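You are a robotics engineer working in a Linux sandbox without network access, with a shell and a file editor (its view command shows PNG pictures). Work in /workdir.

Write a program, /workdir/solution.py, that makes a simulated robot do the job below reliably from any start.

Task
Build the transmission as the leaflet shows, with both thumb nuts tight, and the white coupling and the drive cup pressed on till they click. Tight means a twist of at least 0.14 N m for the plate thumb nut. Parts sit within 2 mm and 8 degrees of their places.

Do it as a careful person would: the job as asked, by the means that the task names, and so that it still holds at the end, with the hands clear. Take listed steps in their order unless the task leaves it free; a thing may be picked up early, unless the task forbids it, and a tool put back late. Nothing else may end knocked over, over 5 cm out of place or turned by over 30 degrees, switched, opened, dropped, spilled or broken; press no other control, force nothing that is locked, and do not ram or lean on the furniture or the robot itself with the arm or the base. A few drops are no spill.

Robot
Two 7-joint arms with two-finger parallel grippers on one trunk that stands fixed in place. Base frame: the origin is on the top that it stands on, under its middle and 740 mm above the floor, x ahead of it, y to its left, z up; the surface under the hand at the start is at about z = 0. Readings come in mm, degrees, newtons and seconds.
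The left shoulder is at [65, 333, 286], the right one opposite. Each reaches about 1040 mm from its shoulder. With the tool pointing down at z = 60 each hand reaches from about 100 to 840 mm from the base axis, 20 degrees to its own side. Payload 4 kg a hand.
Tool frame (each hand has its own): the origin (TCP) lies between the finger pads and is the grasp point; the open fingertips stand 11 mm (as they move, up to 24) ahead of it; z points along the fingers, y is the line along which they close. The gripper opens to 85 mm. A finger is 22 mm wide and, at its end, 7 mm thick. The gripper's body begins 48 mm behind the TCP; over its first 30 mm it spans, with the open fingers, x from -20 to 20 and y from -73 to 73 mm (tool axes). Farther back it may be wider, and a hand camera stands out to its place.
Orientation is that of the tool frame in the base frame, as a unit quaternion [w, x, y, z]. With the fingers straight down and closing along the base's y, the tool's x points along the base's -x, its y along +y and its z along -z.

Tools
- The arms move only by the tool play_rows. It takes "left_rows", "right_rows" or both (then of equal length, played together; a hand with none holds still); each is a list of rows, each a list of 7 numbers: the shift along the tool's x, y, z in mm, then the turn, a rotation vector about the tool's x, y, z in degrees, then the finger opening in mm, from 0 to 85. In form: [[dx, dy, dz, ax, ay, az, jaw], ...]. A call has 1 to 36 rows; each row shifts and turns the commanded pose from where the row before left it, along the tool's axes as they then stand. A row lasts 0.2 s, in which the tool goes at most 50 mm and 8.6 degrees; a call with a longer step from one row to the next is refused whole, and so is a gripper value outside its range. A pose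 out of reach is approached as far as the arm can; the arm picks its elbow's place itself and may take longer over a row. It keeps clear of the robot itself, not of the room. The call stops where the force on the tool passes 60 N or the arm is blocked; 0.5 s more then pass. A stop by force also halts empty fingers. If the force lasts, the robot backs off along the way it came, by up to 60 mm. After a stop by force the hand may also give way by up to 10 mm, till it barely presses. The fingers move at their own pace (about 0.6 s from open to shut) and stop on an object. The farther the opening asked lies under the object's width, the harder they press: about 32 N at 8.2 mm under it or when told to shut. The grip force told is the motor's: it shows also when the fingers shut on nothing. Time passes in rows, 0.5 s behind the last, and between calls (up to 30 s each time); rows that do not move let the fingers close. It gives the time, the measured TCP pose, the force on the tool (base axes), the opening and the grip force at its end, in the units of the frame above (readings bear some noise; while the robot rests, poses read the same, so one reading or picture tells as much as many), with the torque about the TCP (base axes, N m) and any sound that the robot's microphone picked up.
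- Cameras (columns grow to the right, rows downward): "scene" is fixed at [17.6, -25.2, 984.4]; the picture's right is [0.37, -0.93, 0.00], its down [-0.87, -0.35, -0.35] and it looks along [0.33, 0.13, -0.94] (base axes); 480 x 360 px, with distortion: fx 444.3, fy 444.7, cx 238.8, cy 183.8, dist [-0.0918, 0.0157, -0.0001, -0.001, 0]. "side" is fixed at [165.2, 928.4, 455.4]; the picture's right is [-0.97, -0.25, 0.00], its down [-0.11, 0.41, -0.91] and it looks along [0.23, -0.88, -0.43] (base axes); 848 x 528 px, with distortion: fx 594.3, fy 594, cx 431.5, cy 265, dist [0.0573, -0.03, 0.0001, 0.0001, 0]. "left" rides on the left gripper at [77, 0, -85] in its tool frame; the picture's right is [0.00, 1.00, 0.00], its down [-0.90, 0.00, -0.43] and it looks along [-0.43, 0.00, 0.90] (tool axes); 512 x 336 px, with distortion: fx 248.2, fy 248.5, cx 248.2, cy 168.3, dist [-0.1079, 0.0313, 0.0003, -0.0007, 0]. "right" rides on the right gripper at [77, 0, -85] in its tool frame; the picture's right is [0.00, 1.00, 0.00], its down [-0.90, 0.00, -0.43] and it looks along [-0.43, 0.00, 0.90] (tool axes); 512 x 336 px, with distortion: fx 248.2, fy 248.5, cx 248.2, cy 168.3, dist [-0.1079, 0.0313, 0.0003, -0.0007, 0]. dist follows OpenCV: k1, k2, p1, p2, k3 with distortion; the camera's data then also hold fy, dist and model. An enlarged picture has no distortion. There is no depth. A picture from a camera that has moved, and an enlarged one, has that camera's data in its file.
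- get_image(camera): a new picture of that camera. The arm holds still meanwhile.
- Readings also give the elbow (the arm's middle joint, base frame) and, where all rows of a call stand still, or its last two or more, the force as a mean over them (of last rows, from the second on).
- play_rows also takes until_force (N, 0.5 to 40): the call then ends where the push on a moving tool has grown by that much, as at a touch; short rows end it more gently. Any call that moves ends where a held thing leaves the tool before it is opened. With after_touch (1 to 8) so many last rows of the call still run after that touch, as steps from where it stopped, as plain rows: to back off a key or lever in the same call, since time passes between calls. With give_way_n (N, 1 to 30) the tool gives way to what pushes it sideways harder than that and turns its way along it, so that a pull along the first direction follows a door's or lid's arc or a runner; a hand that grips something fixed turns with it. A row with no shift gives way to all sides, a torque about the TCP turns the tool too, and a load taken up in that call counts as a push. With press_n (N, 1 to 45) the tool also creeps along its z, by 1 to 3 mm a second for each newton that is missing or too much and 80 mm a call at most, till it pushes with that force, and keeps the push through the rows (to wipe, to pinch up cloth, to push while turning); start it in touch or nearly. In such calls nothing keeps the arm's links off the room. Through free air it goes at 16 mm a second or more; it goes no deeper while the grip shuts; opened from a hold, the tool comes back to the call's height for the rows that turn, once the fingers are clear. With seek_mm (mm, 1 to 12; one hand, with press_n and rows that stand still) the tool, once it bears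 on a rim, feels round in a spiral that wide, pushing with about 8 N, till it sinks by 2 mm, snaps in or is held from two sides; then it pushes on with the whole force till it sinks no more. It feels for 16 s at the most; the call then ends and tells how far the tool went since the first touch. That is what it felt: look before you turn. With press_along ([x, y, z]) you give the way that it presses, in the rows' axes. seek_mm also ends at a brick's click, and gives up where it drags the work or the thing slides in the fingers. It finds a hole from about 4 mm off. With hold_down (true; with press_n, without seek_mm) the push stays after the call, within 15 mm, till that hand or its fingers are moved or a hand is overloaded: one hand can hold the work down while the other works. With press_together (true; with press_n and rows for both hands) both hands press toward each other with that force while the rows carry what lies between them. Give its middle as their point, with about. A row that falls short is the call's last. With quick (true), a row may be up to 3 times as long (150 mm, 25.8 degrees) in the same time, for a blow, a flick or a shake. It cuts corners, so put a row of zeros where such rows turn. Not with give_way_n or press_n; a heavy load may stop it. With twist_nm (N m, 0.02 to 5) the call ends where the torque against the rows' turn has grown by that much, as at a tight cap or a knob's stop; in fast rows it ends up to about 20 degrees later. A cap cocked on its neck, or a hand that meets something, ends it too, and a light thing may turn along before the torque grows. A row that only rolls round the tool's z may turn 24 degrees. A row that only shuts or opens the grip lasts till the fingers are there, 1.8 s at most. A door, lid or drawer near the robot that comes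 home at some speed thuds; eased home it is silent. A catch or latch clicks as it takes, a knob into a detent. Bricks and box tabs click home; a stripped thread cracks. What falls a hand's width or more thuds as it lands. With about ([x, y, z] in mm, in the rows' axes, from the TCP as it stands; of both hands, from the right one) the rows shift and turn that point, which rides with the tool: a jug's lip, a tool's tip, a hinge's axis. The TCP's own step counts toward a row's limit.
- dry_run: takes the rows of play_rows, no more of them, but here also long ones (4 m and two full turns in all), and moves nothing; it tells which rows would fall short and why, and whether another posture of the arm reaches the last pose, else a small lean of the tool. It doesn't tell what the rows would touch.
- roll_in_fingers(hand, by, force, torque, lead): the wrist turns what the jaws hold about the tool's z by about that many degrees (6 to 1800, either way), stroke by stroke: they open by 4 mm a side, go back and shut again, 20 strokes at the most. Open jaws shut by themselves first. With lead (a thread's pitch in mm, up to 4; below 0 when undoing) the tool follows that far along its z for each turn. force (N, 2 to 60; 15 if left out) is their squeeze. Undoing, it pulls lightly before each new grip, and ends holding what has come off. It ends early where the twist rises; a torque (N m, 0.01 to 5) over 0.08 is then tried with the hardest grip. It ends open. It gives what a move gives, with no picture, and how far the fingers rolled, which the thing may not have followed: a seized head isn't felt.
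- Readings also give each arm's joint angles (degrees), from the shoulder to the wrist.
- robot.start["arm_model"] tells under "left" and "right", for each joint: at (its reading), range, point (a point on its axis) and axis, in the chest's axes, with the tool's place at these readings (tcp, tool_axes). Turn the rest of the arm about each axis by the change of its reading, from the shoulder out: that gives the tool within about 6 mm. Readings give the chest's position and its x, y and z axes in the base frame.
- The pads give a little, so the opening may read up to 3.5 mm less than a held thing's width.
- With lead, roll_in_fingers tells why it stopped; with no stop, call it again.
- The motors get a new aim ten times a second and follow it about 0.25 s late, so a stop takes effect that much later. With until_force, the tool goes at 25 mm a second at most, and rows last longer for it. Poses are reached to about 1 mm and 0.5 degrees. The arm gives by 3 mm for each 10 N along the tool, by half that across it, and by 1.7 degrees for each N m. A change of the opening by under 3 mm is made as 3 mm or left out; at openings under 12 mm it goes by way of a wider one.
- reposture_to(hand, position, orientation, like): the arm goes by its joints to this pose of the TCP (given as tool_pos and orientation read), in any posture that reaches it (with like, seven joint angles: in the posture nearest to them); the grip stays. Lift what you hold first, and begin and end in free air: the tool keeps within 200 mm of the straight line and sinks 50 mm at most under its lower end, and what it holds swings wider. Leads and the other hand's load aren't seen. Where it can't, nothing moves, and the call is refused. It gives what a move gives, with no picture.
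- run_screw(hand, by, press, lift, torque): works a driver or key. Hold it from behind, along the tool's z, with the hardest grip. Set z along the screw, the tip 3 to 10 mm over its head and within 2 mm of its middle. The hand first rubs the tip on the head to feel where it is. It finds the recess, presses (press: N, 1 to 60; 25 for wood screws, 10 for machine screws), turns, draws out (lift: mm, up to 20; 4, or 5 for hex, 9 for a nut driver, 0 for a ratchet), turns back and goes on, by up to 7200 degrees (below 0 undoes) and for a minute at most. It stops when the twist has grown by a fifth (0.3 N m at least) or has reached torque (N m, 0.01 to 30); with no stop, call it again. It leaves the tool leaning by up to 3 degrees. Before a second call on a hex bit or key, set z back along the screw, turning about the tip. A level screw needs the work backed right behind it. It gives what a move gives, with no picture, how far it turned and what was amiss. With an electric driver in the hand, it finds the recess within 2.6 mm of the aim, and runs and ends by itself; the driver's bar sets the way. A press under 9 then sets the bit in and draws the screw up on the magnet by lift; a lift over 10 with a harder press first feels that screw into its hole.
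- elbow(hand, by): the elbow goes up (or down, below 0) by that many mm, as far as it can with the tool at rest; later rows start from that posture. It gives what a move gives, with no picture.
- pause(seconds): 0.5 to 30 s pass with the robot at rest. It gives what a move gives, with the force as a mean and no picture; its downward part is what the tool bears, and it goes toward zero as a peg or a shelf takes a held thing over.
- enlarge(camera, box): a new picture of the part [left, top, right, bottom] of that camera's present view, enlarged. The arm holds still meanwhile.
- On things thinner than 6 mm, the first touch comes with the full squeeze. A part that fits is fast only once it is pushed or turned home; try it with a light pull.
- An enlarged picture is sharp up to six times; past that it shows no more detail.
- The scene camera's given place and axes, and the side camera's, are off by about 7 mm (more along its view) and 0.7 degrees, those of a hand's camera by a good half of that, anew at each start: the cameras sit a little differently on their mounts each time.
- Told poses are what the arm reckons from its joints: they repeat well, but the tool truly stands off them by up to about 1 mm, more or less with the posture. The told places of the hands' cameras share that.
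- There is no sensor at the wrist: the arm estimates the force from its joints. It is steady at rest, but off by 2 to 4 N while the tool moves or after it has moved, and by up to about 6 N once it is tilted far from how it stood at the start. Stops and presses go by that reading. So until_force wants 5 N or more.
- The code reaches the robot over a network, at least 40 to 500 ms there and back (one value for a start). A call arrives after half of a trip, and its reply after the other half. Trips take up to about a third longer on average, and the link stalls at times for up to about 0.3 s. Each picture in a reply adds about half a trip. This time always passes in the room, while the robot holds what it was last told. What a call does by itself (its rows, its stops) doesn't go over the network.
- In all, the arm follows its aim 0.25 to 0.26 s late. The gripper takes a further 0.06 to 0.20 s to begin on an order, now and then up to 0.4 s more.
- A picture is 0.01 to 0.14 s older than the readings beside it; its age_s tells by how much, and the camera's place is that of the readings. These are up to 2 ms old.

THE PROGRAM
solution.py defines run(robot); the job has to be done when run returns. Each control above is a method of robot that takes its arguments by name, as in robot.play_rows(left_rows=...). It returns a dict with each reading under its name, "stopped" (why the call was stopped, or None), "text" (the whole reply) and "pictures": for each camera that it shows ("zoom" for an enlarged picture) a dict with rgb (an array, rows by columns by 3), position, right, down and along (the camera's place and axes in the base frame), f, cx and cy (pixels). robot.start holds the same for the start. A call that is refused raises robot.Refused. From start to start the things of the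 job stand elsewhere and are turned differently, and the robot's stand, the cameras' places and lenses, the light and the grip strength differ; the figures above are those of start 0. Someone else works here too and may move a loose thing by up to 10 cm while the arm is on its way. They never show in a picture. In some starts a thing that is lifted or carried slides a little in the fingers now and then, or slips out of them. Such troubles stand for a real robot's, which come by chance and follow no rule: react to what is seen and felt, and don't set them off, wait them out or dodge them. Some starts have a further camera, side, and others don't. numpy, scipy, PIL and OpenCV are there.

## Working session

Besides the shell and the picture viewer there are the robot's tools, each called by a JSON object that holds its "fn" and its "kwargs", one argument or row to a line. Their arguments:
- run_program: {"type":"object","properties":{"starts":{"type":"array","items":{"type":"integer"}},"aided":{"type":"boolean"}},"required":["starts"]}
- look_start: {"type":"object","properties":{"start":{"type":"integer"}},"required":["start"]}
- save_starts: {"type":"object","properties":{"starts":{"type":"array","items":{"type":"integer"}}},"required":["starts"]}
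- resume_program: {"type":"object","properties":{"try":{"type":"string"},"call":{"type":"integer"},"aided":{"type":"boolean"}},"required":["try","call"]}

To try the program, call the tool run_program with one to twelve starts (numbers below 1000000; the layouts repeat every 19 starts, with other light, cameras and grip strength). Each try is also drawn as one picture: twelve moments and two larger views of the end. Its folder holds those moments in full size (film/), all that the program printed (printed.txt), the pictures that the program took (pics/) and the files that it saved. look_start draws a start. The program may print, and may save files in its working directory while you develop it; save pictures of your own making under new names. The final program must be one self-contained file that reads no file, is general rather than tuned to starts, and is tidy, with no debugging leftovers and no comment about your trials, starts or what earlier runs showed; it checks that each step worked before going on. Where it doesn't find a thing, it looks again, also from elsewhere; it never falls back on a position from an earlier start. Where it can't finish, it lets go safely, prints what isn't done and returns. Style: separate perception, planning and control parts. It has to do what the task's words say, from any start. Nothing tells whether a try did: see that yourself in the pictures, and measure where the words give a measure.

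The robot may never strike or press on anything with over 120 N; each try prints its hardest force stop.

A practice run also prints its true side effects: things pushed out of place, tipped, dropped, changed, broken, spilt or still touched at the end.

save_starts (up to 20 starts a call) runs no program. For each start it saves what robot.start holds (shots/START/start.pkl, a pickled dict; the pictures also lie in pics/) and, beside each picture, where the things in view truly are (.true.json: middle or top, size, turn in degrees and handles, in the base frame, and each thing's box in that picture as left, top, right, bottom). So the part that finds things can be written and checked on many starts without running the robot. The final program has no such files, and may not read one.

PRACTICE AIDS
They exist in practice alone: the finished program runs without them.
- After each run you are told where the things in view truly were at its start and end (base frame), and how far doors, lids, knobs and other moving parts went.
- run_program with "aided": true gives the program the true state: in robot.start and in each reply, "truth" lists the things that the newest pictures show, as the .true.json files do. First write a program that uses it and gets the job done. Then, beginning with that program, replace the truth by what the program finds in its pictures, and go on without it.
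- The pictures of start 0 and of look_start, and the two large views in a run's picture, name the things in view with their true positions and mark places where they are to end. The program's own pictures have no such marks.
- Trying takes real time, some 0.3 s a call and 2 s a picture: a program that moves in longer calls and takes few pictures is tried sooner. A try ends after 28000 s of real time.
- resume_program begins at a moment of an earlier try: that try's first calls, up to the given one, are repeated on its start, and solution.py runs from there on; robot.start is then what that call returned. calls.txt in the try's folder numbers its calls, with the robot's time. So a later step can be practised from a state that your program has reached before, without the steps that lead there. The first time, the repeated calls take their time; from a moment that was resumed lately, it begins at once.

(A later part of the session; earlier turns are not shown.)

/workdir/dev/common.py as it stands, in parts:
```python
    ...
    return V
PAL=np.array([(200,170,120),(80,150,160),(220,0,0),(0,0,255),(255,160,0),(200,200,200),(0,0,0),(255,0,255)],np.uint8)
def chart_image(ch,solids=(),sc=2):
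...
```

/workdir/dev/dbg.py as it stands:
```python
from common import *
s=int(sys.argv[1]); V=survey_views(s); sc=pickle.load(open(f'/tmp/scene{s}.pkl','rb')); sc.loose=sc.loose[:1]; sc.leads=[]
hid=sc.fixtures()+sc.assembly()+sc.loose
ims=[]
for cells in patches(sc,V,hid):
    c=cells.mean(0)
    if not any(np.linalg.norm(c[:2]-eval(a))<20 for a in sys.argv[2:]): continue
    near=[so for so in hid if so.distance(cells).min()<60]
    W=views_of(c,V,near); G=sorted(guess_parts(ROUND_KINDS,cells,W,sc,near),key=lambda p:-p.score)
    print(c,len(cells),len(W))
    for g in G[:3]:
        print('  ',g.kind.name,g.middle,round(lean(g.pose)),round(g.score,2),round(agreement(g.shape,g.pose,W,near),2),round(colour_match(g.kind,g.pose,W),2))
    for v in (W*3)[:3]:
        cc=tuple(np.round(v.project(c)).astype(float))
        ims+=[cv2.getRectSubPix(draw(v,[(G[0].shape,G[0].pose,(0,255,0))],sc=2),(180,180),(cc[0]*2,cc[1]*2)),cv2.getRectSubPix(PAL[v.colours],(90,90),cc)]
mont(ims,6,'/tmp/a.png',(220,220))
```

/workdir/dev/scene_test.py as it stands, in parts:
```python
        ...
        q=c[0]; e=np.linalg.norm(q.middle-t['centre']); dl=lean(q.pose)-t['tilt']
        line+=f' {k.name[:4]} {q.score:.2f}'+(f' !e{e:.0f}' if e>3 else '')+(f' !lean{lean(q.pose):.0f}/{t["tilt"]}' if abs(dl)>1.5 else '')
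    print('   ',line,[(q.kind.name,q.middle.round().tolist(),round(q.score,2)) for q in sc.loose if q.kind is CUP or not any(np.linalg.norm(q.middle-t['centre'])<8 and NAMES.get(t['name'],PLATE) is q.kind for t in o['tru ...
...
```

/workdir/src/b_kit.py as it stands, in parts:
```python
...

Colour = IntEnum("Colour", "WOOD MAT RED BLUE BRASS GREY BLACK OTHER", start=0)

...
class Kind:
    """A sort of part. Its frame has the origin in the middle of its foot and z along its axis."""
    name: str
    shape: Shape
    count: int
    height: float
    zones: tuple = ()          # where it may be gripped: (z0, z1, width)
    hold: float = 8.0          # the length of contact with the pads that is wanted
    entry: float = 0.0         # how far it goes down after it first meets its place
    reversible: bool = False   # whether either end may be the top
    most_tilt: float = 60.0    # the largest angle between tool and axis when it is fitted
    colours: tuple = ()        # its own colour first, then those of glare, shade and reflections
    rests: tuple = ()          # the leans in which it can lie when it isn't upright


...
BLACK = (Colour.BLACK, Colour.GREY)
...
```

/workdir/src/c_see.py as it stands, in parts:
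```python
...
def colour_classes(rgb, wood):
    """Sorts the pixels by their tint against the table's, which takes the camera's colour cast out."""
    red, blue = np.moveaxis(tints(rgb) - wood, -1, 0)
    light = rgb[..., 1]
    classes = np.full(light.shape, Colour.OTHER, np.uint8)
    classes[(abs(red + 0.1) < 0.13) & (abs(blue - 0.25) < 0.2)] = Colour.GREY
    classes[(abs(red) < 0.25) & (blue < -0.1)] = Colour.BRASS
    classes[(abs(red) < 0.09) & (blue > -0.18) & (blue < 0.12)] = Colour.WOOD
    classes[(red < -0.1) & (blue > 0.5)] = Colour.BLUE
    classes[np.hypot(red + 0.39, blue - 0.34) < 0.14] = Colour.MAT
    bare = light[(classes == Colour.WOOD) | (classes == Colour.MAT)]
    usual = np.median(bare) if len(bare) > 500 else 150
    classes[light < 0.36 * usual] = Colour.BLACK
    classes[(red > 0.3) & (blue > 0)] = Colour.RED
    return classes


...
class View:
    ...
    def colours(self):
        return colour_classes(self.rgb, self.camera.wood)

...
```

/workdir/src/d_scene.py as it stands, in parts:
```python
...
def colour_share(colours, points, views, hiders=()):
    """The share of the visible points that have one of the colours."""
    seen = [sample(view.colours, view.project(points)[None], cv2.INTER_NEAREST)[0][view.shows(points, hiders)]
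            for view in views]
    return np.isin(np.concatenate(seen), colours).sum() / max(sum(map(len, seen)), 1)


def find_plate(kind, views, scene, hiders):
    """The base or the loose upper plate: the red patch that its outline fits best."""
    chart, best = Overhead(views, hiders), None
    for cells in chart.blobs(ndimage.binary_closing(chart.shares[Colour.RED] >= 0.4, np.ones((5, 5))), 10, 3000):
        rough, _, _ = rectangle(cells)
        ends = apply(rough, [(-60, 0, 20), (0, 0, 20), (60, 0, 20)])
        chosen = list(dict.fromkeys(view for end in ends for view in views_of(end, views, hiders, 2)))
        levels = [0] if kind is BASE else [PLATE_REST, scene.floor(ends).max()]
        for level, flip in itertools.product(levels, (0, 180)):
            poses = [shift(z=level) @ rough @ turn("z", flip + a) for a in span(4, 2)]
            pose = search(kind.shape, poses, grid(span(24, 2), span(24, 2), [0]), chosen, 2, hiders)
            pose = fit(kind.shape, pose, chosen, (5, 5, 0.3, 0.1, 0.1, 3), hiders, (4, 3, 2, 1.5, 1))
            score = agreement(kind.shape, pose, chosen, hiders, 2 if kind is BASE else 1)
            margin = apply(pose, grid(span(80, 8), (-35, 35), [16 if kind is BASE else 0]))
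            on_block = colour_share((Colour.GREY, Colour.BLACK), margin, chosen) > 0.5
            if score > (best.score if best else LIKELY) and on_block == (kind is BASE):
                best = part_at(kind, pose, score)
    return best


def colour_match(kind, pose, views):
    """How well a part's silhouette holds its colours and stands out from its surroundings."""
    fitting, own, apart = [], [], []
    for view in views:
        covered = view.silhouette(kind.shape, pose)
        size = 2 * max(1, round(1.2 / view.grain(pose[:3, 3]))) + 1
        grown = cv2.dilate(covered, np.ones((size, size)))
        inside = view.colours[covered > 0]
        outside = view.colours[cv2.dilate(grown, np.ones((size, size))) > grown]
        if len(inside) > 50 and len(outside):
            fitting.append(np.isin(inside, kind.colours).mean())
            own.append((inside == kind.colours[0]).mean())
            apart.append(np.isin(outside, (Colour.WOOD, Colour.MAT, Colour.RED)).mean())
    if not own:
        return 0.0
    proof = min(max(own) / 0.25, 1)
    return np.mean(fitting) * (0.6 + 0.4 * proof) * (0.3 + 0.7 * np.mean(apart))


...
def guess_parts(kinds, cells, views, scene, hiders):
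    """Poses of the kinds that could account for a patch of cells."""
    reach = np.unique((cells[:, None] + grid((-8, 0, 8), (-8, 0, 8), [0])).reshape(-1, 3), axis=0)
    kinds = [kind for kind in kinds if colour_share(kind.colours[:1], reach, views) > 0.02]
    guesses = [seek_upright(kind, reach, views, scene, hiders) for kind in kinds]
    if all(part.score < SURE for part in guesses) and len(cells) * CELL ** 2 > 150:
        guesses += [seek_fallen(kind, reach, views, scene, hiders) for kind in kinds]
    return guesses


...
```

View /tmp/a.png

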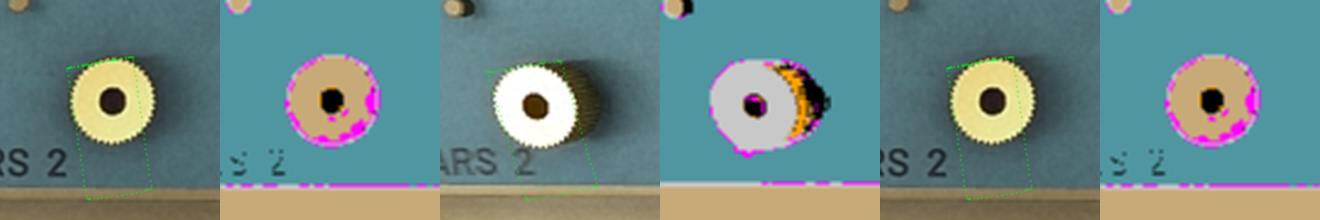

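```bash
cd /workdir; python3 - <<'EOF'
s=open('src/c_see.py').read()
s=s.replace('''    usual = np.median(bare) if len(bare) > 500 else 150
    classes[light < 0.36 * usual] = Colour.BLACK
''','''    usual, bright = np.percentile(bare, (50, 85)) if len(bare) > 500 else (150, 180)
    classes[light < 0.36 * usual] = Colour.BLACK
    classes[light > min(1.25 * bright, 249)] = Colour.GLARE
''')
open('src/c_see.py','w').write(s)
s=open('src/b_kit.py').read()
s=s.replace('GREY BLACK OTHER','GREY BLACK GLARE OTHER').replace('of glare, shade','of shade')
open('src/b_kit.py','w').write(s)
s=open('src/d_scene.py').read()
s=s.replace('''np.isin(inside, kind.colours).mean())
            own.append((inside == kind.colours[0]).mean())''','''np.isin(inside, (*kind.colours, Colour.GLARE)).mean())
            own.append((inside == kind.colours[0]).mean() + 0.4 * (inside == Colour.GLARE).mean())''')
s=s.replace('colour_share(kind.colours[:1], reach, views) > 0.02','colour_share((kind.colours[0], Colour.GLARE), reach, views) > 0.02')
s=s.replace('colour_share((Colour.GREY, Colour.BLACK), margin, chosen) > 0.5','colour_share((Colour.WOOD, Colour.MAT), margin, chosen) < 0.5')
open('src/d_scene.py','w').write(s)
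s=open('dev/common.py').read()
s=s.replace('(0,0,0),(255,0,255)]','(0,0,0),(255,255,255),(255,0,255)]')
open('dev/common.py','w').write(s)
s=open('dev/scene_test.py').read()
s=s.replace('''line+=f' {k.name[:4]} {q.score:.2f}'+''','''line+=(f' {k.name[:4]} {q.score:.2f}' if q.score<.42 or e>3 or abs(dl)>1.5 else '')+''')
open('dev/scene_test.py','w').write(s)
EOF
cd dev; cat > all_scenes.sh <<'EOF'
export OMP_NUM_THREADS=1 OPENBLAS_NUM_THREADS=1; (python3 scene_test.py 0 1 21 22 23 5 25 26 27 28 > /tmp/o1 2>&1 & python3 scene_test.py 29 11 31 32 33 34 35 36 37 > /tmp/o2 2>&1; wait); cat /tmp/o1 /tmp/o2 | sed 's/np.float64//g'
EOF
bash all_scenes.sh
```

```text
0: bounds -524 706 614 mats 4 leaf [484.  99.] 434 0.0 base [-4.  3.] 0.1 0.74 plate [ 2. -0. -0.] 0.1 0.78 clutter 13 t [ 1.4  1.5  2.4 18.7  0.9]
     idle 0.41 thum 0.41 coup 0.34 [('drive cup', [320.0, -186.0, 17.0], (0.51))]
1: bounds -574 638 616 mats 4 leaf [478.  17.] 430 0.0 base [ 3. -4.] 0.2 0.87 plate [ 1. -1.  0.] 0.1 0.89 clutter 13 t [ 1.1  1.1  2.1 12.7  0.9]
     larg 0.42 slee 0.52 !e5 [('drive cup', [319.0, -236.0, 18.0], (0.6))]
21: bounds -566 634 612 mats 4 leaf [445.  13.] 423 4.3 base [-7. -0.] -0.3 0.64 plate [-3. -1.  1.] 0.2 0.66 clutter 15 t [ 1.   1.2  2.3 25.2  0.8]
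     idle 0.35 thum 0.40 coup 0.39 [('drive cup', [267.0, -239.0, 17.0], (0.33))]
22: bounds -472 708 612 mats 4 leaf [444. 123.] 434 -1.4 base [-2. -4.] -0.9 0.84 plate [-1. -1.  0.] -0.1 0.85 clutter 8 t [ 1.   1.5  2.2 26.7  0.8]
     bear 0.72 !e7 bear 0.66 !e7 bear 0.63 !e7 bear 0.74 !e6 bear 0.65 !e7 bear 0.63 !e7 smal 0.43 !e7 idle 0.34 slee 0.46 !e5 !lean101/90 thum 0.62 !e8 [('drive cup', [267.0, -137.0, 18.0], (0.55))]
23: bounds -572 642 614 mats 4 leaf [440.  16.] 433 4.3 base [1. 1.] -0.3 0.79 plate [-1.  2.  1.] 0.2 0.87 clutter 14 t [ 1.1  1.2  2.3 22.2  0.8]
     smal 0.37 coup 0.38 !e3 [('drive cup', [266.0, -235.0, 18.0], (0.58))]
5: bounds -610 704 616 mats 4 leaf [497. -25.] 430 1.4 base [-5.  4.] -0.6 0.85 plate [ 1. -0. -0.] 0.3 0.85 clutter 18 t [ 1.   1.1  2.1 21.7  0.9]
     [('drive cup', [319.0, -286.0, 17.0], (0.52))]
25: bounds -568 634 616 mats 4 leaf [492.  55.] 428 -5.7 base [1. 0.] -0.2 0.88 plate [ 3. -0. -2.] 0.4 0.74 clutter 13 t [ 1.1  1.1  2.1 23.5  0.8]
     smal 0.36 idle 0.33 thum 0.52 !e4 coup 0.31 [('drive cup', [323.0, -238.0, 18.0], (0.34))]
26: bounds -666 540 612 mats 4 leaf [427. -72.] 432 1.4 base [-5.  1.] 0.4 0.84 plate [-1.  0.  0.] 0.1 0.78 clutter 13 t [ 1.   1.2  2.  18.6  0.8]
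     idle 0.40 larg 0.38 coup 0.39 [('drive cup', [267.0, -336.0, 17.0], (0.42))]
27: bounds -578 636 612 mats 4 leaf [455.  22.] 436 -1.4 base [-0. -0.] 0.2 0.60 plate [-1. -0. -0.] 0.1 0.84 clutter 14 t [ 1.1  1.2  2.2 11.5  0.9]
     [('drive cup', [267.0, -236.0, 18.0], (0.56))]
28: bounds -620 596 614 mats 4 leaf [485.  22.] 432 -1.4 base [-2.  4.] -0.0 0.88 plate [1. 2. 0.] 0.2 0.91 clutter 12 t [ 1.   1.2  2.  26.   0.8]
     smal 0.42 larg 0.42 thum 0.54 !e3 !lean15/0 [('drive cup', [321.0, -274.0, 18.0], (0.6))]
29: bounds -568 704 614 mats 4 leaf [499.  29.] 431 -4.3 base [4. 1.] -0.1 0.93 plate [ 2.  1. -0.] -0.3 0.81 clutter 16 t [ 1.2  1.2  2.2 27.5  0.8]
     smal 0.40 larg 0.34 coup 0.38 !e3 [('drive cup', [314.0, -223.0, 18.0], (0.49))]
11: bounds -616 594 616 mats 4 leaf [492.  15.] 427 2.9 base [ 5. -1.] 0.2 0.71 plate [0. 1. 1.] 0.1 0.84 clutter 11 t [ 1.   1.1  2.  14.8  0.9]
     bear 0.56 !e7 bear 0.50 !e7 smal 0.39 idle 0.39 larg 0.42 thum 0.47 !lean36/34 [('drive cup', [318.0, -285.0, 18.0], (0.5))]
31: bounds -674 542 614 mats 4 leaf [429. -68.] 432 1.4 base [-1.  2.] 0.7 0.71 plate [-0. -1. -1.] -0.2 0.79 clutter 13 t [ 1.1  1.3  2.3 26.8  0.9]
     idle 0.33 thum 0.42 [('drive cup', [259.0, -329.0, 16.0], (0.39))]
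32: bounds -516 684 612 mats 4 leaf [511.  76.] 428 -1.4 base [-0.  0.] -1.1 0.83 plate [-0. -0.  0.] -0.4 0.80 clutter 16 t [ 1.1  1.4  2.3 14.3  0.9]
     larg 0.41 slee 0.42 !e8 [('drive cup', [319.0, -185.0, 18.0], (0.57))]
33: bounds -712 496 614 mats 4 leaf [ 503. -139.] 439 2.9 base [-1. -1.] -1.0 0.72 plate [ 1. -1.  0.] 0.1 0.89 clutter 14 t [ 1.1  1.3  2.2 13.6  0.8]
     [('drive cup', [319.0, -387.0, 17.0], (0.62))]
34: bounds -616 588 618 mats 4 leaf [490. -11.] 427 2.9 base [0. 0.] 0.3 0.80 plate [ 1. -0.  0.] 0.2 0.89 clutter 13 t [ 1.2  1.3  2.1 17.7  0.9]
     idle 0.36 larg 0.41 [('drive cup', [319.0, -286.0, 18.0], (0.59))]
35: bounds -668 548 616 mats 4 leaf [486. -71.] 438 -1.4 base [2. 3.] -0.1 0.86 plate [0. 0. 0.] 0.0 0.85 clutter 13 t [ 1.3  1.4  2.1 22.4  0.8]
     smal 0.39 idle 0.35 larg 0.42 slee 0.41 [('drive cup', [318.0, -335.0, 18.0], (0.53))]
36: bounds -616 600 610 mats 4 leaf [505.  -8.] 432 1.4 base [1. 6.] -1.0 0.54 plate [-2. -0.  0.] 0.0 0.90 clutter 21 t [ 1.   1.3  2.  30.3  0.8]
     idle 0.38 [('drive cup', [317.0, -286.0, 18.0], (0.56))]
37: bounds -570 640 614 mats 4 leaf [436.  48.] 432 1.4 base [-1.  2.] -0.4 0.72 plate [ 0.  0. -0.] 0.2 0.87 clutter 13 t [ 1.1  1.3  2.3 14.2  0.9]
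     [('drive cup', [269.0, -236.0, 18.0], (0.6))]
```

```bash
cd /workdir/dev; sed -i 's/; sc.leads=\[\]//' dbg.py; python3 dbg.py 22 219,408 168,295 129,275; cp /tmp/a.png /tmp/b.png; python3 dbg.py 32 183,279; python3 -c "
import cv2,numpy as np
cv2.imwrite('/tmp/a.png',np.vstack([cv2.imread('/tmp/b.png'),cv2.imread('/tmp/a.png')]))"
```

```text
[125.55 276.87  14.  ] 184 2
   small gear [126.53 275.74  28.72] 0 0.43 0.44 0.97
   thumb nut [122.13 276.96  20.73] 84 0.24 0.42 0.67
   thumb nut [128.26 272.34   6.66] 0 0.21 0.34 0.63
[166.75 295.38  14.  ] 110 2
   bearing [167.21 295.9   11.43] 0 0.63 0.67 0.95
   thumb nut [166.72 295.53  13.45] 0 0.3 0.67 0.44
   drive cup [167.37 294.37  17.39] 0 0.16 0.51 0.31
[218.08 409.75  14.  ] 96 2
   bearing [218.2  409.77  11.55] 0 0.72 0.76 0.94
   thumb nut [217.85 410.27  13.56] 0 0.19 0.6 0.32
   idler gear [219.78 408.46  30.97] 0 0.17 0.26 0.67
[181. 280.  14.] 86 2
   sleeve [181.37 272.63   3.94] 91 0.42 0.57 0.87
   thumb nut [175.75 274.78  11.53] 85 0.2 0.36 0.67
   idler gear [181.52 278.94  14.14] 56 0.19 0.22 0.99
```

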